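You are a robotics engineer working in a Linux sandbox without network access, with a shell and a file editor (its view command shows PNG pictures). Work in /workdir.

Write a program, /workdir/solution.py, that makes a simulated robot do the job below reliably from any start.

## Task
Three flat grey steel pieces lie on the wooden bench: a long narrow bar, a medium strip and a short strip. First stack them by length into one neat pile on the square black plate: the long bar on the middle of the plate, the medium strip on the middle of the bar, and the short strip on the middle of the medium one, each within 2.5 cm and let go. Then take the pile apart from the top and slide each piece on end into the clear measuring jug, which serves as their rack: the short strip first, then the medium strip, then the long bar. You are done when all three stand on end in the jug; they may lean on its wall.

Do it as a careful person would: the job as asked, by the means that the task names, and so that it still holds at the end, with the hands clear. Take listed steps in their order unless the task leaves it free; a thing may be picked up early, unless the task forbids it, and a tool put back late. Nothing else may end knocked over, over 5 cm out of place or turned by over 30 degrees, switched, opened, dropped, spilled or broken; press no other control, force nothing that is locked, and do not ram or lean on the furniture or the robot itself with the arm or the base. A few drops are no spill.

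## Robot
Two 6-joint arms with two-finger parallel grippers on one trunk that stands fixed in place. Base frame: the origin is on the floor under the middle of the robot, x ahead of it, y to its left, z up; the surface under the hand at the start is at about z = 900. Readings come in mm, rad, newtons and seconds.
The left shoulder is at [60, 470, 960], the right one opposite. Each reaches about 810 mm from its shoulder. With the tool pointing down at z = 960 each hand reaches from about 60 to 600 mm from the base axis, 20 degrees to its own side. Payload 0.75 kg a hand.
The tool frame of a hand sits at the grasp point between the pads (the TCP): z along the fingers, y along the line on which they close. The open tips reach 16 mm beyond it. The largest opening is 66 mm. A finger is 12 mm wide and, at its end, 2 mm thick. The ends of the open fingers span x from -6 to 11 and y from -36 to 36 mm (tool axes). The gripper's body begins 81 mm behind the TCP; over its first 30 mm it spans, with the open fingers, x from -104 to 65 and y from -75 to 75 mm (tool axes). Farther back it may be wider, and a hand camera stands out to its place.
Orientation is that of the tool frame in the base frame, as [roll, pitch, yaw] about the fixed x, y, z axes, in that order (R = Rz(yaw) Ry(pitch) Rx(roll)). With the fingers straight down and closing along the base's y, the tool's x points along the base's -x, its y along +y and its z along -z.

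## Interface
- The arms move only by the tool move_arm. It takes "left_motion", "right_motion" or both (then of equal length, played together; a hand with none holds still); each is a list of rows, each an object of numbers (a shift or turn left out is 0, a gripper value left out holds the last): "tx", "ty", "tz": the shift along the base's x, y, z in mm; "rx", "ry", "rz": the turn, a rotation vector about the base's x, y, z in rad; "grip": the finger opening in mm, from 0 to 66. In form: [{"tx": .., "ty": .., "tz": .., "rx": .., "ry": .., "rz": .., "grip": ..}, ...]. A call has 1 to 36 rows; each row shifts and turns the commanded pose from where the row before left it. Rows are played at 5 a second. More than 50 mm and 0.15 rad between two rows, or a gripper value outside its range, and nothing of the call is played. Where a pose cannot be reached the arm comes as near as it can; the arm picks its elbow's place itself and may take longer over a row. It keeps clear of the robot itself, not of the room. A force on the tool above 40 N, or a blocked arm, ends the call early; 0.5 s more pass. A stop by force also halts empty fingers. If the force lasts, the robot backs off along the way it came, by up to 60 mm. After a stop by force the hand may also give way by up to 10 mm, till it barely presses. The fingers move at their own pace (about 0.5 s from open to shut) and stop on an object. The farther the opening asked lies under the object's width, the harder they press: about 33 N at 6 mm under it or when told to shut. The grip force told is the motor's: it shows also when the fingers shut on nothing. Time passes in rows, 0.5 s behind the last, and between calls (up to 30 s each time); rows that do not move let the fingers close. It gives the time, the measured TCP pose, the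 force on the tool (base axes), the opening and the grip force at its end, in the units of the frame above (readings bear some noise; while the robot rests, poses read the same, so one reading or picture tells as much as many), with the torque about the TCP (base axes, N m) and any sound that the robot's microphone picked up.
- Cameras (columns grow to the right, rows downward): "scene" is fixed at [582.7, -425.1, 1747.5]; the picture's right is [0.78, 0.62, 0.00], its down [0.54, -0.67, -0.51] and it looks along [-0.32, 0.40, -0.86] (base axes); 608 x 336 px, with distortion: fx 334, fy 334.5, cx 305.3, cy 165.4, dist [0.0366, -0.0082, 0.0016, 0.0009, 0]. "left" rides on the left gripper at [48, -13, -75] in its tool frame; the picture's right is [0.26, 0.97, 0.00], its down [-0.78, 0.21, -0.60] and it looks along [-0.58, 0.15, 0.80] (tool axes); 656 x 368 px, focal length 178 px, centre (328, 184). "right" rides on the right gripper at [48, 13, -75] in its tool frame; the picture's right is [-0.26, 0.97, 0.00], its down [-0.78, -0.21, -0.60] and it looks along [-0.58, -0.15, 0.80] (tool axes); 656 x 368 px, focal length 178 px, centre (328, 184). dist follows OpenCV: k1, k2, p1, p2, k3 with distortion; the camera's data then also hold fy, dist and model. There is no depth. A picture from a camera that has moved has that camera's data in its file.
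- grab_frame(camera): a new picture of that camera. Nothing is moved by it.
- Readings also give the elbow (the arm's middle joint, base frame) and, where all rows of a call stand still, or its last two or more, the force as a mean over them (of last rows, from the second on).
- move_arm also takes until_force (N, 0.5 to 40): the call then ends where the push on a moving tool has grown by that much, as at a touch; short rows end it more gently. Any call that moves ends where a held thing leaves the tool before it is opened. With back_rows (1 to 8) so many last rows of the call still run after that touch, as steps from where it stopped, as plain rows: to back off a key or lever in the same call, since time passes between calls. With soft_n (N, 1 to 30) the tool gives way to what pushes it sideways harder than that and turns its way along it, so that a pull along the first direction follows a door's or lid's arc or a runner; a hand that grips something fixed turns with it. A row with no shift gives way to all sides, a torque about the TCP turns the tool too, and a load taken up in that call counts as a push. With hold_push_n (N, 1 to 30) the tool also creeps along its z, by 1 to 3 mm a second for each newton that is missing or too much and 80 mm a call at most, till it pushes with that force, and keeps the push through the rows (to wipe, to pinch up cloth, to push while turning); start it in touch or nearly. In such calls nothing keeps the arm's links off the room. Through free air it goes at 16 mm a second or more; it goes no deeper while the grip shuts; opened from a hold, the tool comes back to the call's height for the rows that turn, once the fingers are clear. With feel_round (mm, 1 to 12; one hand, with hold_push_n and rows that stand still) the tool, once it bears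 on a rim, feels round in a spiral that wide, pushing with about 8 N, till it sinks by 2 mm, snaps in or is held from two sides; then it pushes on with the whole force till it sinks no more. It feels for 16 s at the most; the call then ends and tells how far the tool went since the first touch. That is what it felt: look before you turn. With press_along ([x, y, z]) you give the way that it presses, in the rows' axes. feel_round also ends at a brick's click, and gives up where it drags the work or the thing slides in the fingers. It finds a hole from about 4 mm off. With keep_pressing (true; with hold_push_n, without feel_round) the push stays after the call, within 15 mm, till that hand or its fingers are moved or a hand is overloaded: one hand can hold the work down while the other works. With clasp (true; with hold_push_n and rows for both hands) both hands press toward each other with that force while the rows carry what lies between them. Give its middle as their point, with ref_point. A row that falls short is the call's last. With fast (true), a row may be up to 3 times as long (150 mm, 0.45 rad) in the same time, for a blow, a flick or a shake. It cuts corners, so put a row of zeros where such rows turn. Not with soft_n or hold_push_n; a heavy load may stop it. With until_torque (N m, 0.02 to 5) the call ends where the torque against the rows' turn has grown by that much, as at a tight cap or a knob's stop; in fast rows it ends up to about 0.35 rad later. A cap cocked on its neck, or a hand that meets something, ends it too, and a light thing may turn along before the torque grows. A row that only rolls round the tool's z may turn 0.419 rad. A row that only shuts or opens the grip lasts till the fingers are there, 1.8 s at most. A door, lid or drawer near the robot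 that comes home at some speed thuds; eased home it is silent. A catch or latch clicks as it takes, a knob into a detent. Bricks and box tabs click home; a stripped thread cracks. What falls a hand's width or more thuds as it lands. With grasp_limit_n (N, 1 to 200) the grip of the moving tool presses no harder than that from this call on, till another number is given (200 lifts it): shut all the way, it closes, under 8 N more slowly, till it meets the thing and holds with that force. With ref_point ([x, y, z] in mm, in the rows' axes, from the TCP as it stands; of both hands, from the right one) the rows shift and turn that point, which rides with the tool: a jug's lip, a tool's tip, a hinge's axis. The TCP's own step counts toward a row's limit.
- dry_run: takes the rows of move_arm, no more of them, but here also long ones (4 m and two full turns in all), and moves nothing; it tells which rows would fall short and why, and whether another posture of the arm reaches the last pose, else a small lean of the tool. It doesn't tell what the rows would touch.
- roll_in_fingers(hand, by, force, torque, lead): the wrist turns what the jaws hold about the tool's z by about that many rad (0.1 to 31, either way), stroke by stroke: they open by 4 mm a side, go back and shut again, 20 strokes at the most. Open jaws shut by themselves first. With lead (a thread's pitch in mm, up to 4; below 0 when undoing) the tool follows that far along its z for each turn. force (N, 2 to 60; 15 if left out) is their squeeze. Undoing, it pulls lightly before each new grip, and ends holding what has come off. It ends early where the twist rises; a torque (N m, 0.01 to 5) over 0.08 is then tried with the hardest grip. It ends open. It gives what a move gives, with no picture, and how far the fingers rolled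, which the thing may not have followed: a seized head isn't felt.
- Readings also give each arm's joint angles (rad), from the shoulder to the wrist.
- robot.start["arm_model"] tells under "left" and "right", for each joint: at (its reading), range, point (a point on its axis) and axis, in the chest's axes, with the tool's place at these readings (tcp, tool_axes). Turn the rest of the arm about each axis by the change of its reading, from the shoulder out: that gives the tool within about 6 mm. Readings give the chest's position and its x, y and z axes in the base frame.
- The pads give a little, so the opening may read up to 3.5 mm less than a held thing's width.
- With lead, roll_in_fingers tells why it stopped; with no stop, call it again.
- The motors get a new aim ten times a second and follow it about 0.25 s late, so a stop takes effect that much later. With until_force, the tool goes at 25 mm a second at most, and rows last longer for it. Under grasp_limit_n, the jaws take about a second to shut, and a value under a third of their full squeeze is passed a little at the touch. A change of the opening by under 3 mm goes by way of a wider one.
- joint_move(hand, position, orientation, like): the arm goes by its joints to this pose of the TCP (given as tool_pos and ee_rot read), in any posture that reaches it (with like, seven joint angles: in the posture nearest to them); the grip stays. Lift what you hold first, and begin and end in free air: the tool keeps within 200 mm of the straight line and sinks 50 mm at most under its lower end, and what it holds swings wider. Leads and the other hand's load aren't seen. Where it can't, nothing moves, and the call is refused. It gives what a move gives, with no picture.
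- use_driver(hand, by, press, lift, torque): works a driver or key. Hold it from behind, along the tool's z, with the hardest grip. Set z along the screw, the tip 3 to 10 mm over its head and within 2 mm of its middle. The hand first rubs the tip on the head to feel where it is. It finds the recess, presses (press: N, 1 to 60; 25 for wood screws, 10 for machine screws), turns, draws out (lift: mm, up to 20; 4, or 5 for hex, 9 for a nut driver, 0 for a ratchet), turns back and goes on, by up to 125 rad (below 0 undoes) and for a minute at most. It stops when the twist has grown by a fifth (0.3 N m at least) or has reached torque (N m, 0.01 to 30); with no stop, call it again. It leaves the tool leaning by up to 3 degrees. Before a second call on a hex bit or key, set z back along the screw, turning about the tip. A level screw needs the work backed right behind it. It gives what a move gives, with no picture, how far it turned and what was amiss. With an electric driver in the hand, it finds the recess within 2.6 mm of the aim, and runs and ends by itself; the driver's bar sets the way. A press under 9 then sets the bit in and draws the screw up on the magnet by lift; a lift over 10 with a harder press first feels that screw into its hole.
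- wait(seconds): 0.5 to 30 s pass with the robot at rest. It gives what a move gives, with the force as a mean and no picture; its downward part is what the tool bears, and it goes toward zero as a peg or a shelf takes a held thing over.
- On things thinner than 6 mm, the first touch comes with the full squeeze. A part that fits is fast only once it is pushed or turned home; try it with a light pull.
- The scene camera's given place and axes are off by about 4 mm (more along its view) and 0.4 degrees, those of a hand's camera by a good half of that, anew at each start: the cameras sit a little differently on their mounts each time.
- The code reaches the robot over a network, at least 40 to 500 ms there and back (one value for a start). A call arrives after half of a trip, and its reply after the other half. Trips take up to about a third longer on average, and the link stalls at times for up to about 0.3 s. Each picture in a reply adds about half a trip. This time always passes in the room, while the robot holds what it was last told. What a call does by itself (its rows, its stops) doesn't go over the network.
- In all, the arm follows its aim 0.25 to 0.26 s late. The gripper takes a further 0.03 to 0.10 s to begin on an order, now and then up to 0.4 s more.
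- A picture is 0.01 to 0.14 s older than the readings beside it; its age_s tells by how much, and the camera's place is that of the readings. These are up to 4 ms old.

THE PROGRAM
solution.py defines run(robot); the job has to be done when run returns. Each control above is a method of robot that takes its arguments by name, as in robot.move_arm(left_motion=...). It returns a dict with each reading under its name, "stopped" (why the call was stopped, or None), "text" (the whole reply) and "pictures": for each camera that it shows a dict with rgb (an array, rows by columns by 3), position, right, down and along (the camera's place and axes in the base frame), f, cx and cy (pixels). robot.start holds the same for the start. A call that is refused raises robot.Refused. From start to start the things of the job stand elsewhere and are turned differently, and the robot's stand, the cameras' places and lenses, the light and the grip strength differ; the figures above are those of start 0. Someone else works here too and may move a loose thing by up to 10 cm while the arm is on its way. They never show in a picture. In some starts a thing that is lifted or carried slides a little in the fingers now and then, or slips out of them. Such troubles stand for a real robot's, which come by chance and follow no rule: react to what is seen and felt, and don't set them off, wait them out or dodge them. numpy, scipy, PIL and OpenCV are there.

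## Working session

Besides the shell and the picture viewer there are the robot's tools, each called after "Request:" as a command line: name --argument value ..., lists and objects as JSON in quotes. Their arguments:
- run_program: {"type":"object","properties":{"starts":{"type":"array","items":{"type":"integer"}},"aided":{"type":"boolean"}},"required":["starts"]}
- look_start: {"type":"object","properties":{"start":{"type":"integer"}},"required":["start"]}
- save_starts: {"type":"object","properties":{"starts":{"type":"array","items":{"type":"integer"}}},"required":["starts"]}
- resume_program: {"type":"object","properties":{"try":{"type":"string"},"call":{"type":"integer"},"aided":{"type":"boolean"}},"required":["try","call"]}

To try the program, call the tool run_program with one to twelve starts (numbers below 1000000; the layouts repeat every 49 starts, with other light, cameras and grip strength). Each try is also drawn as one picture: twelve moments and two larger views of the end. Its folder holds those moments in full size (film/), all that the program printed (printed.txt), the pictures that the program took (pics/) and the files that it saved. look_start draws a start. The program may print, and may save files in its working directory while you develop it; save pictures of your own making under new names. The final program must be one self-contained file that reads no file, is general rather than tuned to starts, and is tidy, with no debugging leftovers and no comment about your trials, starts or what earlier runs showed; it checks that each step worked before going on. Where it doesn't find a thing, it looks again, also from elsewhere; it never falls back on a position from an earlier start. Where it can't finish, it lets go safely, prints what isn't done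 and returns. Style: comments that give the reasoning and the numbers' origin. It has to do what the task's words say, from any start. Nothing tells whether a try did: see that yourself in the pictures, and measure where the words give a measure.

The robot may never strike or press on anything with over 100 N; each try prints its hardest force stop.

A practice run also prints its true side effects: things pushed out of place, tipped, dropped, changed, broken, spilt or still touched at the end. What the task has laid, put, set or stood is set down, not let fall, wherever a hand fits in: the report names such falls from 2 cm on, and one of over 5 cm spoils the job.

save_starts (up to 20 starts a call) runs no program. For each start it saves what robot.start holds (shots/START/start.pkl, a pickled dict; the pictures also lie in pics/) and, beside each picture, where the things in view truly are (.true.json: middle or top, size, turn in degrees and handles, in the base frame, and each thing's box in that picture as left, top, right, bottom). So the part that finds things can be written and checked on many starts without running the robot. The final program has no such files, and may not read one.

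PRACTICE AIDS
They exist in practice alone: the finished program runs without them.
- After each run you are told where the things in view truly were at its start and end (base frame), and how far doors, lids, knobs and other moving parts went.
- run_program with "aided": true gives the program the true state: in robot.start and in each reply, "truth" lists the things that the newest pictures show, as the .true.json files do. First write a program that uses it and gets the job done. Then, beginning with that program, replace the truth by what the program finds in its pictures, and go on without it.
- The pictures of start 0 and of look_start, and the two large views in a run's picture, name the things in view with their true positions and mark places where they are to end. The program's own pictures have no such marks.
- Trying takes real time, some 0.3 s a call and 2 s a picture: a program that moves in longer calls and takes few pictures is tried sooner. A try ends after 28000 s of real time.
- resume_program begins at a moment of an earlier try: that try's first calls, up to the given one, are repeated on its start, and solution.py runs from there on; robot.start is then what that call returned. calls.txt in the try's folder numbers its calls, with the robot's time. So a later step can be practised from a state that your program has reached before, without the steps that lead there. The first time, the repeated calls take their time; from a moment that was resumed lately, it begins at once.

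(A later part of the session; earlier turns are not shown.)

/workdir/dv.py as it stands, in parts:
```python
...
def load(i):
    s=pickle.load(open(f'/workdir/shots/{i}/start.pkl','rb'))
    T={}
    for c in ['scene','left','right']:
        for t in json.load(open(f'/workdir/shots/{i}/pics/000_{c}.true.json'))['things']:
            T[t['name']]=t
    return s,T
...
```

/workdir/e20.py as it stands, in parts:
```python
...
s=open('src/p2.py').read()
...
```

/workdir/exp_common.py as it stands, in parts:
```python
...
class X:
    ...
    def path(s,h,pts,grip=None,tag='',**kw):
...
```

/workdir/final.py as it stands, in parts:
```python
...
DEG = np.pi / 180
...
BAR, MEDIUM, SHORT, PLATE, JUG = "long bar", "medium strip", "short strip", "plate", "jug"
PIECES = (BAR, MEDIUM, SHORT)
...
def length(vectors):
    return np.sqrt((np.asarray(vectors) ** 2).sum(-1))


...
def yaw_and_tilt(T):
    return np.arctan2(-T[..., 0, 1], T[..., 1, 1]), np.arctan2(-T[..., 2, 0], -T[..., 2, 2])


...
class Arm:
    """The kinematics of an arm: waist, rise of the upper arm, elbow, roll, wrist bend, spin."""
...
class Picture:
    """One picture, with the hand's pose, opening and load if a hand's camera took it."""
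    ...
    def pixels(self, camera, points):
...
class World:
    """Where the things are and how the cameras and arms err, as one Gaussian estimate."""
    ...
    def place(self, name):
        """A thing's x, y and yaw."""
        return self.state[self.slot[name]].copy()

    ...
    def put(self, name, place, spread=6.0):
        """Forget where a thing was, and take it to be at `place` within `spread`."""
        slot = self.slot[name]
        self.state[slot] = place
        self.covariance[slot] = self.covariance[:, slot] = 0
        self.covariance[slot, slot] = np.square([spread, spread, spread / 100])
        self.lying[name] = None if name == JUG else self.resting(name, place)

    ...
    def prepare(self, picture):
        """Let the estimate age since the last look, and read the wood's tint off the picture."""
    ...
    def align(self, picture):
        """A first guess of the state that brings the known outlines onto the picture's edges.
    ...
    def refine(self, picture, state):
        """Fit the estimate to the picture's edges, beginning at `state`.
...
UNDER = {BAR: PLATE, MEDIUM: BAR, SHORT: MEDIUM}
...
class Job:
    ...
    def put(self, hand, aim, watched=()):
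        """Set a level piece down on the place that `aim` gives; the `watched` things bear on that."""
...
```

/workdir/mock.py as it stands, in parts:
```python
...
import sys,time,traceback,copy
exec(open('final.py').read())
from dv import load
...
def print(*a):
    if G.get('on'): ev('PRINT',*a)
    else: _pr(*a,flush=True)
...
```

Request:
run_program --starts '[368,369,372,373,374,376,378,380,383,386,388,390]' --aided false

```text
start 368: the program ran to its end; ended at 520 s after 381 calls; force stops 0; side effects: none; picture: runs/036_start368/film.png
truly, at the start (base frame, mm): sawn flat bar middle [439.0, -81.0, 905.0], turned 180.0 degrees; scaly cover plate middle [406.0, 40.0, 903.0], turned -18.0 degrees; long butt strip middle [349.0, -206.0, 904.0], turned 180.0 degrees; short butt strip middle [531.0, 341.0, 904.0], turned 180.0 degrees; jug top [341.0, 288.0, 904.0], turned -100.0 degrees; water jug middle [339.0, 273.0, 972.0], turned -100.0 degrees
truly, at the end (base frame, mm): sawn flat bar middle [360.0, 276.0, 1001.0], turned 148.0 degrees; scaly cover plate middle [406.0, 40.0, 903.0], turned -18.0 degrees; long butt strip middle [353.0, 280.0, 970.0], turned 149.0 degrees; short butt strip middle [357.0, 278.0, 957.0], turned -30.0 degrees; water jug middle [344.0, 270.0, 972.0], turned -101.0 degrees
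truly, parts that move: vice jaw slides from 0 (shut) to 80 (open) mm: -0 at the start, -0 to -0 on the way, -0 at the end; left fitting bench drawer slides from 0 (shut) to 415 (open) mm: 0 at the start, 0 to 0 on the way, 0 at the end; right fitting bench drawer slides from 0 (shut) to 415 (open) mm: 0 at the start, 0 to 0 on the way, 0 at the end
Done: the pile was built, and all three pieces stand in the jug.

start 369: the program ran to its end; ended at 427 s after 373 calls; force stops 0; side effects: none; picture: runs/036_start369/film.png
truly, at the start (base frame, mm): sawn flat bar middle [478.0, -208.0, 905.0], turned -180.0 degrees; scaly cover plate middle [319.0, -73.0, 903.0], turned -4.0 degrees; long butt strip middle [379.0, -378.0, 904.0], turned -180.0 degrees; short butt strip middle [477.0, 230.0, 904.0], turned -180.0 degrees; water jug middle [490.0, 48.0, 972.0], turned -107.0 degrees; sanding block middle [700.0, -411.0, 915.0], turned -180.0 degrees
truly, at the end (base frame, mm): sawn flat bar middle [515.0, 53.0, 1005.0], turned 143.0 degrees; scaly cover plate middle [319.0, -73.0, 903.0], turned -4.0 degrees; long butt strip middle [501.0, 56.0, 969.0], turned 135.0 degrees
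truly, parts that move: vice jaw slides from 0 (shut) to 80 (open) mm: -0 at the start, -0 to -0 on the way, -0 at the end; vice screw bar turns from 0 (shut) to 200 (open) degrees: -0 at the start, -0 to -0 on the way, -0 at the end
Trying again: the medium strip does not lie as it did.
Done: the pile was built, and all three pieces stand in the jug.

start 372: the program ran to its end; ended at 674 s after 473 calls; force stops 0; side effects: none; picture: runs/036_start372/film.png
truly, at the start (base frame, mm): sawn flat bar middle [487.0, -178.0, 905.0], turned 180.0 degrees; scaly cover plate middle [518.0, 59.0, 903.0], turned -70.0 degrees; long butt strip middle [501.0, -270.0, 904.0], turned 180.0 degrees; short butt strip middle [564.0, 368.0, 904.0], turned 180.0 degrees; water jug middle [382.0, 300.0, 972.0], turned 133.0 degrees
truly, at the end (base frame, mm): sawn flat bar middle [410.0, 282.0, 1000.0], turned 153.0 degrees; scaly cover plate middle [518.0, 59.0, 903.0], turned -70.0 degrees; long butt strip middle [401.0, 281.0, 970.0], turned 153.0 degrees; short butt strip middle [406.0, 276.0, 956.0], turned -19.0 degrees; vice jaw middle [305.0, 770.0, 970.0], slid to -0.0 (shut 0.0, open 80.0); vice screw bar middle [230.0, 770.0, 946.0], turned to -0.0 degrees (shut 0.0, open 200.0); water jug middle [385.0, 299.0, 972.0], turned 133.0 degrees
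truly, parts that move: vice jaw slides from 0 (shut) to 80 (open) mm: -0 at the start, -0 to -0 on the way, -0 at the end; vice screw bar turns from 0 (shut) to 200 (open) degrees: -0 at the start, -0 to -0 on the way, -0 at the end; left fitting bench drawer slides from 0 (shut) to 415 (open) mm: 0 at the start, 0 to 0 on the way, 0 at the end; right fitting bench drawer slides from 0 (shut) to 415 (open) mm: 0 at the start, 0 to 0 on the way, 0 at the end
Done: the pile was built, and all three pieces stand in the jug.

start 373: the program ran to its end; ended at 648 s after 435 calls; force stops 0; side effects: none; picture: runs/036_start373/film.png
truly, at the start (base frame, mm): sawn flat bar middle [544.0, -132.0, 905.0], turned 180.0 degrees; scaly cover plate middle [513.0, 51.0, 903.0], turned -107.0 degrees; long butt strip middle [486.0, -199.0, 904.0], turned 180.0 degrees; short butt strip middle [520.0, 406.0, 904.0], turned 180.0 degrees; water jug middle [472.0, 234.0, 972.0], turned -17.0 degrees
truly, at the end (base frame, mm): sawn flat bar middle [476.0, 225.0, 1001.0], turned 148.0 degrees; scaly cover plate middle [513.0, 51.0, 903.0], turned -107.0 degrees; long butt strip middle [470.0, 230.0, 971.0], turned 149.0 degrees; vice jaw middle [255.0, 770.0, 970.0], slid to -0.0 (shut 0.0, open 80.0); vice screw bar middle [180.0, 770.0, 946.0], turned to -0.0 degrees (shut 0.0, open 200.0); water jug middle [478.0, 230.0, 972.0], turned -17.0 degrees
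truly, parts that move: vice jaw slides from 0 (shut) to 80 (open) mm: -0 at the start, -0 to -0 on the way, -0 at the end; vice screw bar turns from 0 (shut) to 200 (open) degrees: -0 at the start, -0 to -0 on the way, -0 at the end
Done: the pile was built, and all three pieces stand in the jug.

start 374: the program ran to its end; ended at 586 s after 392 calls; force stops 1, the hardest at 40 N; side effects: none; picture: runs/036_start374/film.png
truly, at the start (base frame, mm): sawn flat bar middle [493.0, -184.0, 905.0], turned -180.0 degrees; scaly cover plate middle [415.0, -55.0, 903.0], turned 8.0 degrees; long butt strip middle [318.0, -248.0, 904.0], turned -180.0 degrees; short butt strip middle [408.0, 340.0, 904.0], turned -180.0 degrees; water jug middle [442.0, 190.0, 972.0], turned -64.0 degrees
truly, at the end (base frame, mm): sawn flat bar middle [451.0, 190.0, 1006.0], turned 143.0 degrees; scaly cover plate middle [415.0, -55.0, 903.0], turned 8.0 degrees; long butt strip middle [441.0, 198.0, 969.0], turned 144.0 degrees
truly, parts that move: right fitting bench drawer slides from 0 (shut) to 415 (open) mm: 0 at the start, 0 to 0 on the way, 0 at the end; vice jaw slides from 0 (shut) to 80 (open) mm: -0 at the start, -0 to -0 on the way, -0 at the end; vice screw bar turns from 0 (shut) to 200 (open) degrees: -0 at the start, -0 to -0 on the way, -0 at the end
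Trying again: the long bar has slipped out of the fingers.
Done: the pile was built, and all three pieces stand in the jug.

start 376: the program ran to its end; ended at 575 s after 375 calls; force stops 0; side effects: none; picture: runs/036_start376/film.png
truly, at the start (base frame, mm): sawn flat bar middle [401.0, -116.0, 905.0], turned -180.0 degrees; scaly cover plate middle [373.0, 60.0, 903.0], turned 118.0 degrees; long butt strip middle [441.0, -171.0, 904.0], turned -180.0 degrees; short butt strip middle [301.0, 337.0, 904.0], turned -180.0 degrees; water jug middle [509.0, 244.0, 972.0], turned 10.0 degrees
truly, at the end (base frame, mm): sawn flat bar middle [510.0, 222.0, 1007.0], turned 143.0 degrees; scaly cover plate middle [373.0, 60.0, 903.0], turned 118.0 degrees; long butt strip middle [502.0, 236.0, 969.0], turned 152.0 degrees; short butt strip middle [505.0, 234.0, 955.0], turned -28.0 degrees; vice screw bar middle [180.0, 820.0, 946.0], turned to -0.0 degrees (shut 0.0, open 200.0); water jug middle [512.0, 241.0, 972.0], turned 10.0 degrees
truly, parts that move: vice jaw slides from 0 (shut) to 80 (open) mm: -0 at the start, -0 to -0 on the way, -0 at the end; vice screw bar turns from 0 (shut) to 200 (open) degrees: -0 at the start, -0 to -0 on the way, -0 at the end; right fitting bench drawer slides from 0 (shut) to 415 (open) mm: 0 at the start, 0 to 0 on the way, 0 at the end; left fitting bench drawer slides from 0 (shut) to 415 (open) mm: 0 at the start, 0 to 0 on the way, 0 at the end
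Done: the pile was built, and all three pieces stand in the jug.

start 378: the program ran to its end; ended at 462 s after 348 calls; force stops 0; side effects: none; picture: runs/036_start378/film.png
truly, at the start (base frame, mm): sawn flat bar middle [393.0, -145.0, 905.0], turned 180.0 degrees; scaly cover plate middle [468.0, -28.0, 903.0], turned -13.0 degrees; long butt strip middle [553.0, -258.0, 904.0], turned 180.0 degrees; short butt strip middle [476.0, 374.0, 904.0], turned 180.0 degrees; water jug middle [505.0, 237.0, 972.0], turned 12.0 degrees; left fitting bench drawer middle [499.0, 329.0, 778.0], slid to 0.0 (shut 0.0, open 415.0)
truly, at the end (base frame, mm): sawn flat bar middle [508.0, 222.0, 1007.0], turned 150.0 degrees; scaly cover plate middle [468.0, -28.0, 903.0], turned -13.0 degrees; long butt strip middle [497.0, 231.0, 969.0], turned 152.0 degrees; short butt strip middle [500.0, 228.0, 955.0], turned -28.0 degrees; vice jaw middle [305.0, 620.0, 970.0], slid to -0.0 (shut 0.0, open 80.0); vice screw bar middle [230.0, 620.0, 946.0], turned to -0.0 degrees (shut 0.0, open 200.0); water jug middle [507.0, 236.0, 972.0], turned 11.0 degrees
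truly, parts that move: left fitting bench drawer slides from 0 (shut) to 415 (open) mm: 0 at the start, 0 to 0 on the way, 0 at the end; vice jaw slides from 0 (shut) to 80 (open) mm: -0 at the start, -0 to -0 on the way, -0 at the end; vice screw bar turns from 0 (shut) to 200 (open) degrees: -0 at the start, -0 to -0 on the way, -0 at the end; right fitting bench drawer slides from 0 (shut) to 415 (open) mm: 0 at the start, 0 to 0 on the way, 0 at the end
Done: the pile was built, and all three pieces stand in the jug.

start 380: the program ran to its end; ended at 571 s after 401 calls; force stops 0; side effects: none; picture: runs/036_start380/film.png
truly, at the start (base frame, mm): sawn flat bar middle [555.0, -193.0, 905.0], turned -180.0 degrees; scaly cover plate middle [441.0, -89.0, 903.0], turned -90.0 degrees; long butt strip middle [518.0, -383.0, 904.0], turned -180.0 degrees; short butt strip middle [409.0, 235.0, 904.0], turned -180.0 degrees; water jug middle [486.0, 86.0, 972.0], turned -176.0 degrees
truly, at the end (base frame, mm): sawn flat bar middle [513.0, 72.0, 1008.0], turned -44.0 degrees; scaly cover plate middle [441.0, -89.0, 903.0], turned -90.0 degrees; long butt strip middle [509.0, 90.0, 969.0], turned -25.0 degrees
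truly, parts that move: vice jaw slides from 0 (shut) to 80 (open) mm: -0 at the start, -0 to -0 on the way, -0 at the end; vice screw bar turns from 0 (shut) to 200 (open) degrees: -0 at the start, -0 to -0 on the way, -0 at the end
Done: the pile was built, and all three pieces stand in the jug.

start 383: the program ran to its end; ended at 429 s after 361 calls; force stops 0; side effects: none; picture: runs/036_start383/film.png
truly, at the start (base frame, mm): sawn flat bar middle [446.0, -281.0, 905.0], turned 180.0 degrees; scaly cover plate middle [360.0, -147.0, 903.0], turned 12.0 degrees; long butt strip middle [424.0, -367.0, 904.0], turned 180.0 degrees; short butt strip middle [384.0, 250.0, 904.0], turned 180.0 degrees; jug top [443.0, 123.0, 904.0], turned -108.0 degrees; water jug middle [439.0, 109.0, 972.0], turned -108.0 degrees
truly, at the end (base frame, mm): sawn flat bar middle [462.0, 113.0, 1007.0], turned 144.0 degrees; scaly cover plate middle [360.0, -147.0, 903.0], turned 12.0 degrees; long butt strip middle [447.0, 118.0, 969.0], turned 134.0 degrees; short butt strip middle [450.0, 116.0, 955.0], turned -46.0 degrees
truly, parts that move: vice jaw slides from 0 (shut) to 80 (open) mm: -0 at the start, -0 to -0 on the way, -0 at the end; vice screw bar turns from 0 (shut) to 200 (open) degrees: -0 at the start, -0 to -0 on the way, -0 at the end
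Done: the pile was built, and all three pieces stand in the jug.

start 386: the program ran to its end; ended at 530 s after 442 calls; force stops 0; side effects: none; picture: runs/036_start386/film.png
truly, at the start (base frame, mm): sawn flat bar middle [457.0, -33.0, 905.0], turned -180.0 degrees; scaly cover plate middle [526.0, 95.0, 903.0], turned 12.0 degrees; long butt strip middle [477.0, -133.0, 904.0], turned -180.0 degrees; short butt strip middle [381.0, 430.0, 904.0], turned -180.0 degrees; water jug middle [495.0, 301.0, 972.0], turned 20.0 degrees; steel offcut middle [737.0, 233.0, 918.0], turned -110.0 degrees; safety goggles middle [760.0, 450.0, 937.0], turned -90.0 degrees; steel offcut middle [735.0, 187.0, 918.0], turned 30.0 degrees; scrap dish middle [760.0, 210.0, 921.0], turned -180.0 degrees; steel offcut middle [784.0, 233.0, 918.0], turned -180.0 degrees; steel offcut middle [787.0, 186.0, 918.0], turned -40.0 degrees
truly, at the end (base frame, mm): sawn flat bar middle [496.0, 283.0, 1007.0], turned -30.0 degrees; scaly cover plate middle [526.0, 95.0, 903.0], turned 12.0 degrees; long butt strip middle [485.0, 294.0, 969.0], turned -22.0 degrees; water jug middle [495.0, 300.0, 972.0], turned 19.0 degrees
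truly, parts that move: vice jaw slides from 0 (shut) to 80 (open) mm: -0 at the start, -0 to -0 on the way, -0 at the end; right fitting bench drawer slides from 0 (shut) to 415 (open) mm: 0 at the start, 0 to 0 on the way, 0 at the end
Done: the pile was built, and all three pieces stand in the jug.

start 388: the program ran to its end; ended at 416 s after 351 calls; force stops 0; side effects: none; picture: runs/036_start388/film.png
truly, at the start (base frame, mm): sawn flat bar middle [570.0, -144.0, 905.0], turned -180.0 degrees; scaly cover plate middle [338.0, -94.0, 903.0], turned -90.0 degrees; long butt strip middle [491.0, -316.0, 904.0], turned -180.0 degrees; short butt strip middle [380.0, 337.0, 904.0], turned -180.0 degrees; jug top [355.0, 133.0, 904.0], turned -18.0 degrees; water jug middle [369.0, 128.0, 972.0], turned -18.0 degrees
truly, at the end (base frame, mm): sawn flat bar middle [369.0, 116.0, 1006.0], turned 130.0 degrees; scaly cover plate middle [338.0, -94.0, 903.0], turned -90.0 degrees; long butt strip middle [363.0, 129.0, 969.0], turned 139.0 degrees; short butt strip middle [366.0, 127.0, 955.0], turned -41.0 degrees
truly, parts that move: vice jaw slides from 0 (shut) to 80 (open) mm: -0 at the start, -0 to -0 on the way, -0 at the end; right fitting bench drawer slides from 0 (shut) to 415 (open) mm: 0 at the start, 0 to 0 on the way, 0 at the end; vice screw bar turns from 0 (shut) to 200 (open) degrees: -0 at the start, -0 to -0 on the way, -0 at the end
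Done: the pile was built, and all three pieces stand in the jug.

start 390: the program ran to its end; ended at 538 s after 361 calls; force stops 0; side effects: none; picture: runs/036_start390/film.png
truly, at the start (base frame, mm): sawn flat bar middle [423.0, -190.0, 905.0], turned 180.0 degrees; scaly cover plate middle [446.0, -57.0, 903.0], turned -14.0 degrees; long butt strip middle [479.0, -303.0, 904.0], turned 180.0 degrees; short butt strip middle [436.0, 326.0, 904.0], turned 180.0 degrees; water jug middle [529.0, 193.0, 972.0], turned 82.0 degrees; right fitting bench drawer middle [498.0, -129.0, 778.0], slid to 0.0 (shut 0.0, open 415.0)
truly, at the end (base frame, mm): sawn flat bar middle [547.0, 173.0, 1006.0], turned 151.0 degrees; scaly cover plate middle [446.0, -57.0, 903.0], turned -14.0 degrees; long butt strip middle [533.0, 177.0, 969.0], turned 147.0 degrees; short butt strip middle [537.0, 175.0, 955.0], turned -33.0 degrees
truly, parts that move: right fitting bench drawer slides from 0 (shut) to 415 (open) mm: 0 at the start, 0 to 0 on the way, 0 at the end; left fitting bench drawer slides from 0 (shut) to 415 (open) mm: 0 at the start, 0 to 0 on the way, 0 at the end; vice jaw slides from 0 (shut) to 80 (open) mm: -0 at the start, -0 to -0 on the way, -0 at the end; vice screw bar turns from 0 (shut) to 200 (open) degrees: -0 at the start, -0 to -0 on the way, -0 at the end
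Done: the pile was built, and all three pieces stand in the jug.
```

View /workdir/runs/036_start380/film.png

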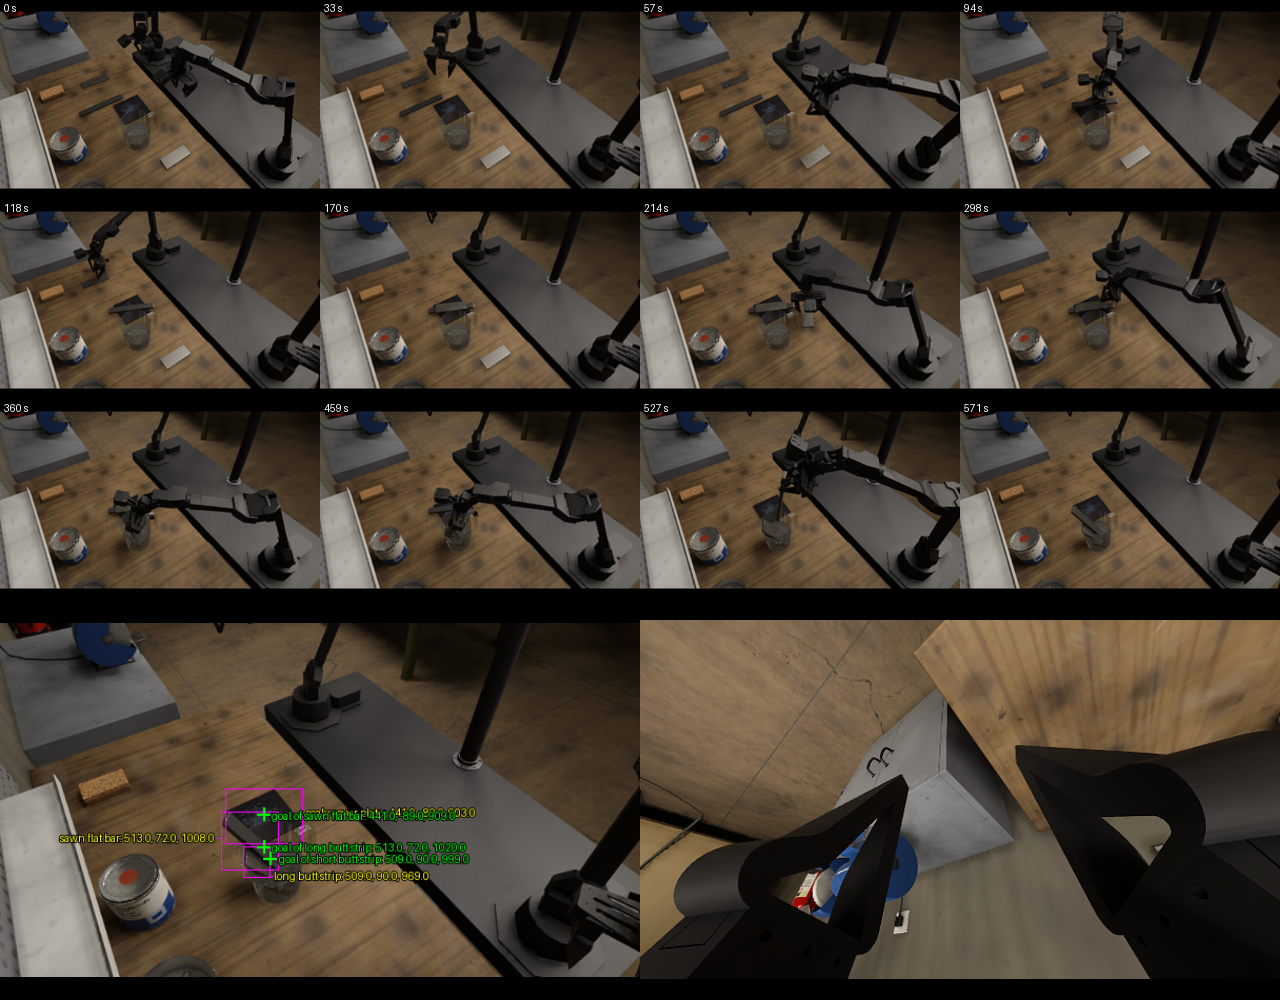

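```bash
cd /workdir && ls runs/036_start380 runs/036_start380/film; ls runs/036_start380/pics | head -150 | tr '\n' ' '; sed -n 1,12p runs/036_start380/calls.txt | cut -c1-200; cat runs/036_start380/pics/$(ls runs/036_start380/pics | grep json | sed -n 12p)
```

```text
runs/036_start380:
calls.txt
film
film.png
pics
printed.txt
solution.py

runs/036_start380/film:
00_0s.png
01_33s.png
02_57s.png
03_94s.png
04_118s.png
05_170s.png
06_214s.png
07_298s.png
08_360s.png
09_459s.png
10_527s.png
11_571s.png
000_left.json 000_left.png 000_right.json 000_right.png 000_scene.json 000_scene.png 009_scene.json 009_scene.png 014_right.json 014_right.png 019_right.json 019_right.png 029_left.json 029_left.png 034_left.json 034_left.png 039_left.json 039_left.png 048_right.json 048_right.png 060_right.json 060_right.png 068_right.json 068_right.png 090_right.json 090_right.png 095_right.json 095_right.png 107_right.json 107_right.png 116_right.json 116_right.png 132_right.json 132_right.png 140_left.json 140_left.png 154_left.json 154_left.png 162_left.json 162_left.png 176_left.json 176_left.png 184_right.json 184_right.png 196_right.json 196_right.png 204_right.json 204_right.png 220_right.json 220_right.png 229_left.json 229_left.png 255_left.json 255_left.png 262_left.json 262_left.png 267_scene.json 267_scene.png 268_left.json 268_left.png 303_scene.json 303_scene.png 307_left.json 307_left.png 327_left.json 327_left.png 333_left.json 333_left.png 339_scene.json 339_scene.png 340_left.json 340_left.png 375_scene.json 375_scene.png 379_left.json 379_left.png 398_left.json 398_left.png 404_left.json 404_left.png 409_scene.json 409_scene.png 410_left.json 410_left.png 443_scene.json 443_scene.png 1 1.9 s move_arm
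2 6.1 s move_arm
3 7.6 s move_arm
4 9.3 s move_arm
5 12.5 s move_arm
6 14.0 s move_arm
7 14.3 s grab_frame
8 21.7 s move_arm
9 23.9 s move_arm
10 25.4 s move_arm
11 25.7 s grab_frame
12 27.4 s move_arm
{"position": [367.0, -37.6, 1013.1], "right": [0.5899, 0.8047, 0.0677], "down": [0.3234, -0.3121, 0.8933], "along": [0.74, -0.5051, -0.4443], "f": 177.9, "cx": 328.0, "cy": 184.0, "age_s": 0.027}
```

```bash
cd /workdir && export OMP_NUM_THREADS=1; cat > t44.py <<'E'
"""Replay the pictures of an unaided run: python t44.py 'runs/036*' -> dev/pile_k.png, dev/end.png"""
import sys,glob,json,os,re
import numpy as np,cv2
runs=sorted(glob.glob(sys.argv[1]))
tiles=[]
for r in runs:
    ps=sorted(glob.glob(r+'/pics/*.json'));names=[os.path.basename(p)[:-5] for p in ps]
    print(r,' '.join(n[:3]+n[4] for n in names))
E
python t44.py 'runs/036*'; python -c "
import cv2;print(cv2.imread('/workdir/runs/036_start380/film/11_571s.png').shape)"
```

```text
runs/036_start368 000l 000r 000s 009s 014r 019r 029l 034l 039l 044l 049l 058r 072r 081r 082s 098r 103r 115r 123r 124s 139r 147l 161l 169l 170s 186l 188l 210l 216l 219l 222l 224l 233s 234l 268s 272l 290l 297l 299l 304s 305l 337s 342l 366l 372l 375l 380s 381l 419s
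runs/036_start369 000l 000r 000s 009s 014r 019r 028l 033l 038l 047r 058r 067r 068s 085r 090r 091s 098s 102r 116r 124r 125s 140r 148l 159l 167l 168s 188l 192l 213l 220l 227s 228l 264s 268l 288l 295l 300s 301l 338s 342l 362l 368l 371l 377s 378l 409s
runs/036_start372 000l 000r 000s 009s 014r 019r 028l 034l 039l 044l 054r 070r 079r 096r 106l 117l 125l 141l 149r 160r 168r 184r 192l 201l 209l 224l 229l 241l 248l 262l 265l 279l 286l 302l 304l 325l 332l 337s 338l 371s 375l 393l 399l 404s 405l 440s 444l 464l 470l 472l 477s 478l 517s
runs/036_start373 000l 000r 000s 009s 014r 019r 028l 034l 044r 057r 066r 082r 092l 103l 112l 128l 138r 149r 158r 172r 181l 192l 200l 215l 221l 232l 241l 255l 259l 290l 297l 300l 305s 306l 338s 342l 362l 368l 374s 375l 408s 412l 433l 439l 444s 445l 479s
runs/036_start374 000l 000r 000s 009s 014r 019r 028l 034l 039l 044l 053r 066r 075r 076s 091r 096r 108r 119r 120s 135r 144l 157l 166l 181l 184l 205l 211l 217s 218l 255s 259l 279l 286l 291s 292l 328s 332l 354l 364s 368l 389l 395l 401s 402l 433s
runs/036_start376 000l 000r 000s 009s 014r 019r 029l 034l 039l 044l 049l 058r 071r 080r 096r 101r 112r 120r 121s 138r 147l 158l 166l 180l 183l 202l 209l 211l 217s 218l 250s 255l 277l 283l 289s 290l 334s 339l 359l 365l 371s 372l 416s
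runs/036_start378 000l 000r 000s 009s 014r 019r 028l 033l 043r 054r 063r 064s 080r 085r 098r 107r 108s 124r 133l 146l 156l 171l 174l 194l 201l 207s 208l 242s 247l 266l 273l 279s 280l 313s 318l 338l 344l 350s 351l 385s
runs/036_start380 000l 000r 000s 009s 014r 019r 029l 034l 039l 048r 060r 068r 090r 095r 107r 116r 132r 140l 154l 162l 176l 184r 196r 204r 220r 229l 255l 262l 267s 268l 303s 307l 327l 333l 339s 340l 375s 379l 398l 404l 409s 410l 443s
runs/036_start383 000l 000r 000s 010s 015r 020r 029l 034l 043r 055r 064r 079r 084r 097r 106r 121r 130l 140l 149l 150s 164l 167l 192l 199l 205s 206l 245s 250l 271l 278l 283s 284l 326s 331l 351l 357l 363s 364l 397s
runs/036_start386 000l 000r 000s 008s 013r 018r 026l 031l 041r 054r 062r 079r 089l 102l 111l 126l 135r 149r 157r 171r 179l 190l 198l 214l 218l 229l 237l 254l 258l 279l 286l 289l 294s 295l 329s 333l 354l 361l 363l 369s 370l 406s 410l 431l 438l 440l 445s 446l 480s
runs/036_start388 000l 000r 000s 009s 014r 019r 028l 033l 038l 047r 058r 068r 084r 089r 103r 112r 127r 137l 149l 159l 175l 177l 198l 205l 210s 211l 245s 250l 269l 277l 282s 283l 315s 320l 341l 347l 353s 354l 386s
runs/036_start390 000l 000r 000s 009s 014r 019r 028l 034l 039l 048r 063r 072r 090r 095r 108r 117r 118s 136r 144l 156l 164l 183l 186l 205l 211l 217s 218l 252s 256l 278l 285l 290s 291l 328s 332l 352l 358l 364s 365l 400s
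(400, 640, 3)
```

```bash
cd /workdir && export OMP_NUM_THREADS=1; cat > t44.py <<'E'
"""Close-ups of unaided runs: python t44.py 'runs/036*' -> dev/pile.png, dev/end.png"""
import sys,glob,json,os,re
import numpy as np,cv2
runs=sorted(glob.glob(sys.argv[1]))
piles,ends=[],[]
def gam(im,g=.6): return (255*(im/255.)**g).astype(np.uint8)
for r in runs:
    names=[os.path.basename(p)[:-5] for p in sorted(glob.glob(r+'/pics/*.json'))]
    num=[int(n[:3]) for n in names];J=[json.load(open(f'{r}/pics/{n}.json')) for n in names]
    # first look over the jug: a scene picture followed at once by a hand picture
    k=next(i for i in range(8,len(names)-1) if 'scene' in names[i] and num[i+1]==num[i]+1 and 'scene' not in names[i+1])
    # the look after the short strip was let go comes before the longest run of calls without a picture (feel + descend)
    c=[i for i in range(max(k-7,0),k) if num[i+1]-num[i]>=17 and 'scene' not in names[i]][-1]
    row=[]
    for i in (c-1,c):
        while 'scene' in names[i]: i-=1
        im=gam(cv2.imread(f'{r}/pics/{names[i]}.png'))[:290,168:488].copy()
        cv2.putText(im,r[-3:]+' '+names[i],(3,14),0,.5,(0,255,255),1);row.append(im)
    piles.append(np.hstack(row))
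    # the end: last scene picture round the jug, and the film's last moment
    j=J[-1];im=cv2.imread(f'{r}/pics/{names[-1]}.png')
    h=J[-2];p=np.array(h['position']);p=np.array([p[0],p[1],990.])
    R=np.array([j['right'],j['down'],j['along']]);l=R@(p-j['position']);u,v=(l[:2]/l[2]*j['f']+[j['cx'],j['cy']]).astype(int)
    pad=cv2.copyMakeBorder(im,80,80,80,80,0);a=cv2.resize(gam(pad[v+80-55:v+80+55,u+80-40:u+80+70]),(320,320),interpolation=cv2.INTER_CUBIC)
    cv2.putText(a,r[-3:],(3,14),0,.5,(0,255,255),1)
    f=gam(cv2.imread(sorted(glob.glob(r+'/film/*.png'))[-1]),.7);cv2.imwrite('dev/last_%s.png'%r[-3:],f)
    ends.append(a)
def mont(t,n):
    t=t+[t[0]*0]*(-len(t)%n);return np.vstack([np.hstack(t[i:i+n]) for i in range(0,len(t),n)])
cv2.imwrite('dev/pile0.png',mont(piles[:6],2));cv2.imwrite('dev/pile1.png',mont(piles[6:] or piles,2));cv2.imwrite('dev/end.png',mont(ends,4))
E
python t44.py 'runs/036*'
```

```text
(no output)
```

View /workdir/dev/pile0.png

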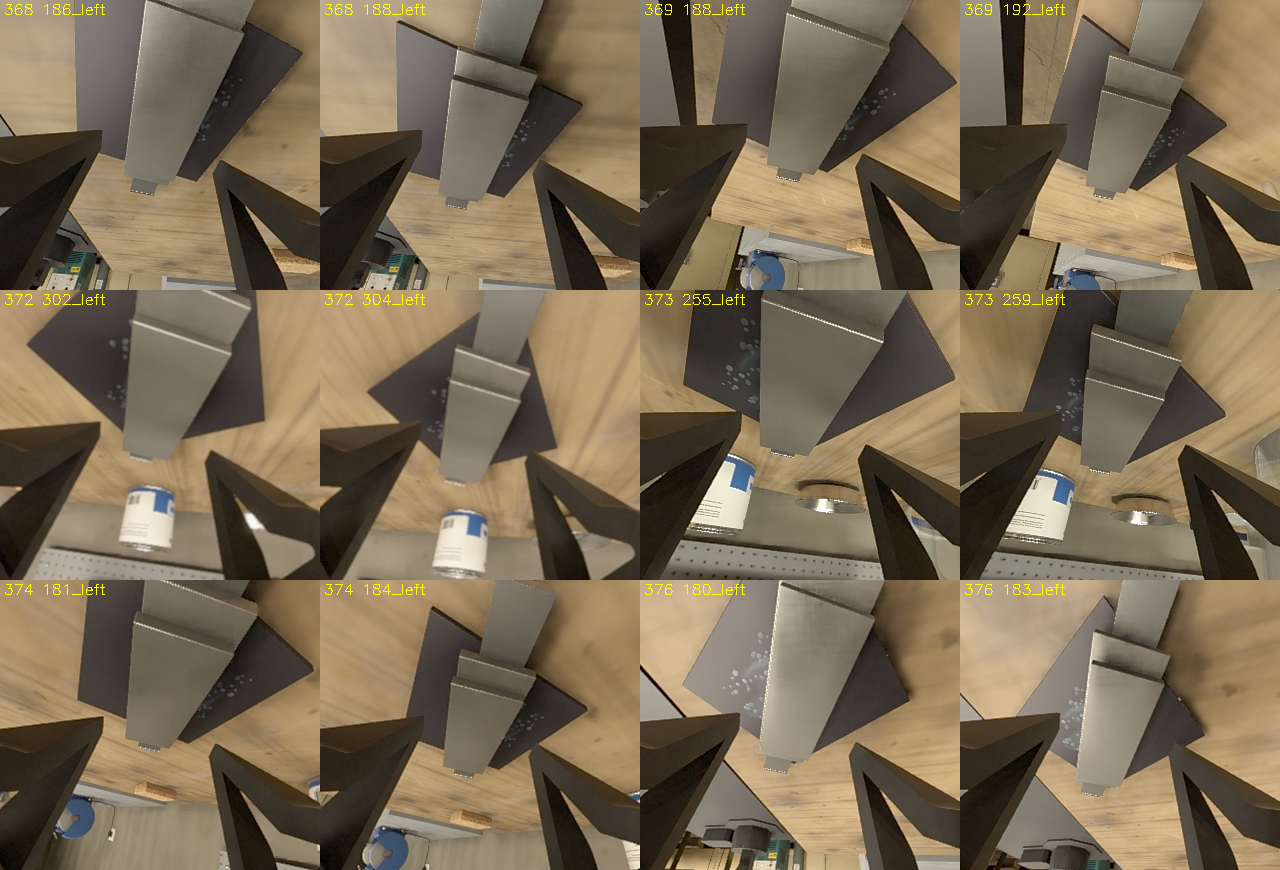

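View /workdir/dev/pile1.png

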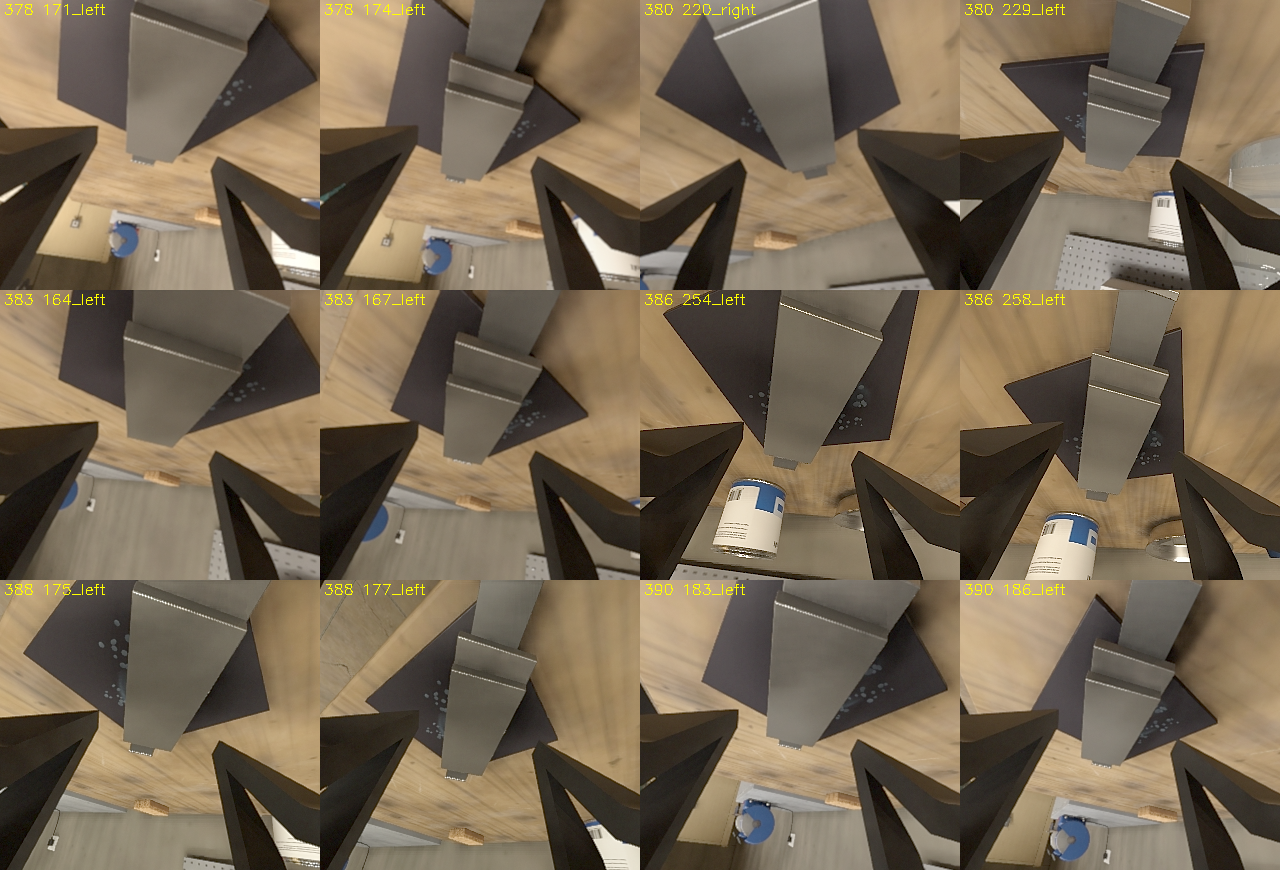

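View /workdir/dev/end.png

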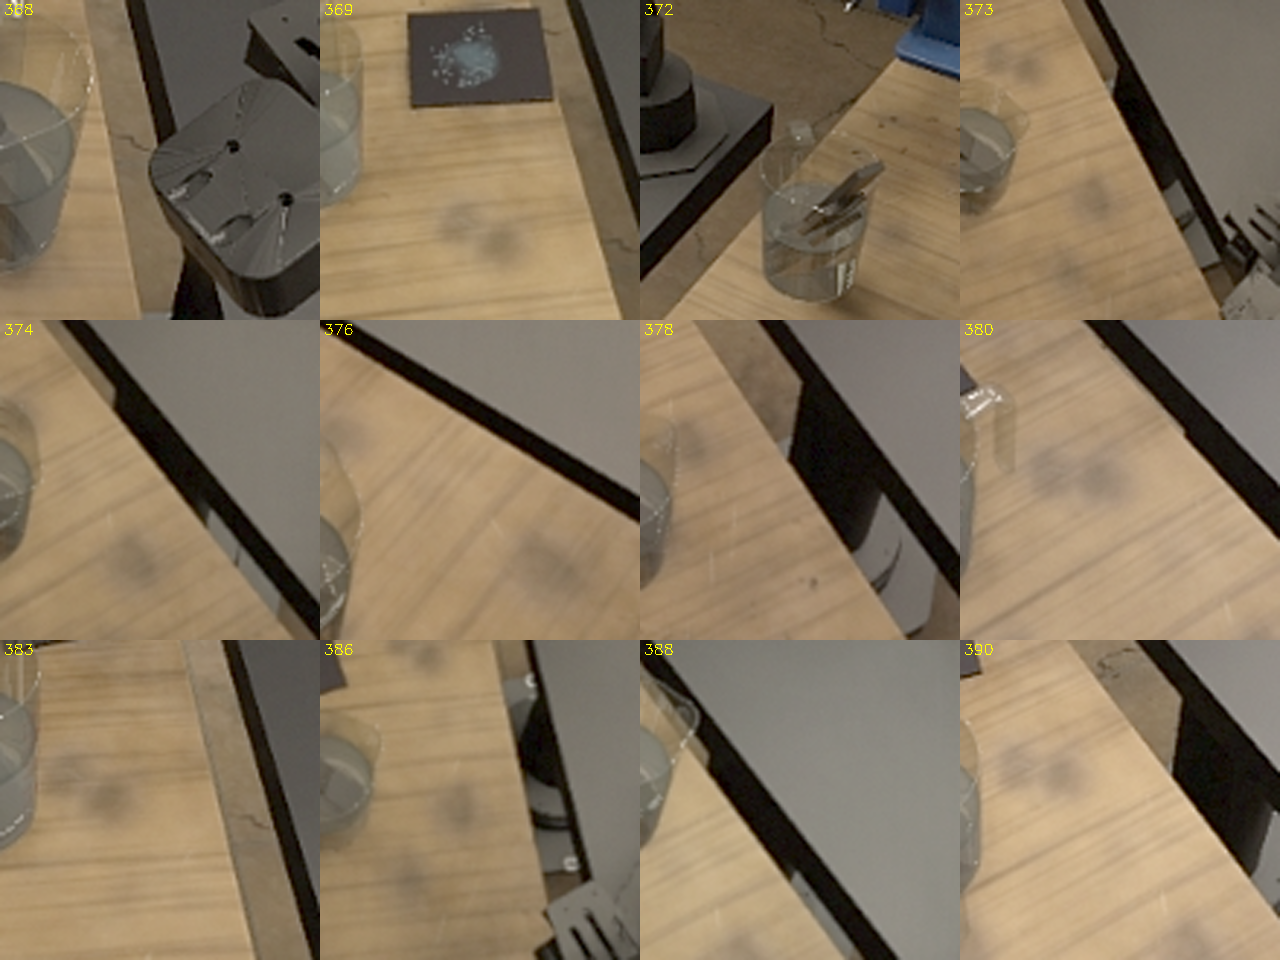

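```bash
cd /workdir && export OMP_NUM_THREADS=1; cat > t45.py <<'E'
"""End close-ups and pile offsets of unaided runs: python t45.py 'runs/036*' "{start:(plate x,y,yaw, bar end x,y)}" """
import sys,glob,json,os
exec(open('final.py').read())
runs=sorted(glob.glob(sys.argv[1]));info=eval(sys.argv[2]);ends=[]
def gam(im,g=.6): return (255*(im/255.)**g).astype(np.uint8)
def load(r,n):
    j=json.load(open(f'{r}/pics/{n}.json'));j['rgb']=cv2.imread(f'{r}/pics/{n}.png')[...,::-1];return j
for r in runs:
    px,py,pa,bx,by=info[int(r.split('start')[1])]
    names=[os.path.basename(p)[:-5] for p in sorted(glob.glob(r+'/pics/*.json'))];num=[int(n[:3]) for n in names]
    n=[n for n in names if 'scene' in n][-1];P=Picture('scene',load(r,n));u,v=P.pixels(P.told,np.array([bx,by,1000.])).astype(int)
    h=int(150*P.focal[0]/length(P.told[:3,3]-[bx,by,1000]))
    pad=cv2.copyMakeBorder(cv2.imread(f'{r}/pics/{n}.png'),200,200,200,200,0)
    a=cv2.resize(gam(pad[v+200-h:v+200+h,u+200-h:u+200+h],.7),(320,320),interpolation=cv2.INTER_CUBIC)
    cv2.putText(a,r[-3:],(3,14),0,.5,(0,255,255),1);ends.append(a)
    # pile: free fit of the camera (6) and of the three pieces (9) to the edges, the plate being where it truly is
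    k=next(i for i in range(8,len(names)-1) if 'scene' in names[i] and num[i+1]==num[i]+1 and 'scene' not in names[i+1])
    c=[i for i in range(max(k-7,0),k) if num[i+1]-num[i]>=17 and 'scene' not in names[i]][-1]
    side=names[c][4:];from dv import load as L0
    st=L0(0)[0];w=World({s:Arm(s,st) for s in('left','right')});pic=Picture(side,load(r,names[c]))
    w.readings={side:pic.told@np.linalg.inv(w.arms[side].mount)};yaw=yaw_and_tilt(w.readings[side])[0]
    w.put(PLATE,[px,py,pa*DEG],.3)
    for m in PIECES: w.put(m,[px,py,yaw],10.)
    for _ in range(3): w.prepare(pic);conf=w.refine(pic,w.align(pic))
    print(r[-3:],names[c],'offsets mm',[round(float(length((w.place(m)-w.place(UNDER[m]))[:2])),1) for m in PIECES],'edges found for',sorted(str(x)[:5] for x in conf if x))
t=ends+[ends[0]*0]*(-len(ends)%4);cv2.imwrite('dev/end.png',np.vstack([np.hstack(t[i:i+4]) for i in range(0,len(t),4)]))
E
python t45.py 'runs/036*' "{368:(406,40,-18,360,276),369:(319,-73,-4,515,53),372:(518,59,-70,410,282),373:(513,51,-107,476,225),374:(415,-55,8,451,190),376:(373,60,118,510,222),378:(468,-28,-13,508,222),380:(441,-89,-90,513,72),383:(360,-147,12,462,113),386:(526,95,12,496,283),388:(338,-94,-90,369,116),390:(446,-57,-14,547,173)}"
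```

```text
368 188_left offsets mm [0.0, 0.0, 5.7] edges found for ['plate', 'short']
369 192_left offsets mm [3.6, 3.5, 3.1] edges found for ['long ', 'plate', 'short']
372 304_left offsets mm [0.0, 0.0, 1.4] edges found for ['plate', 'short']
373 259_left offsets mm [0.0, 0.0, 2.3] edges found for ['plate', 'short']
374 184_left offsets mm [2.6, 2.6, 6.0] edges found for ['long ', 'plate', 'short']
376 183_left offsets mm [9.6, 9.6, 6.9] edges found for ['long ', 'plate', 'short']
378 174_left offsets mm [0.0, 0.0, 5.0] edges found for ['plate', 'short']
380 229_left offsets mm [1.0, 1.0, 2.4] edges found for ['long ', 'plate', 'short']
383 167_left offsets mm [0.0, 0.0, 3.9] edges found for ['plate', 'short']
386 258_left offsets mm [0.3, 0.3, 0.7] edges found for ['long ', 'plate', 'short']
388 177_left offsets mm [0.0, 6.2, 7.5] edges found for ['plate', 'short']
390 186_left offsets mm [0.0, 0.0, 5.6] edges found for ['plate', 'short']
```

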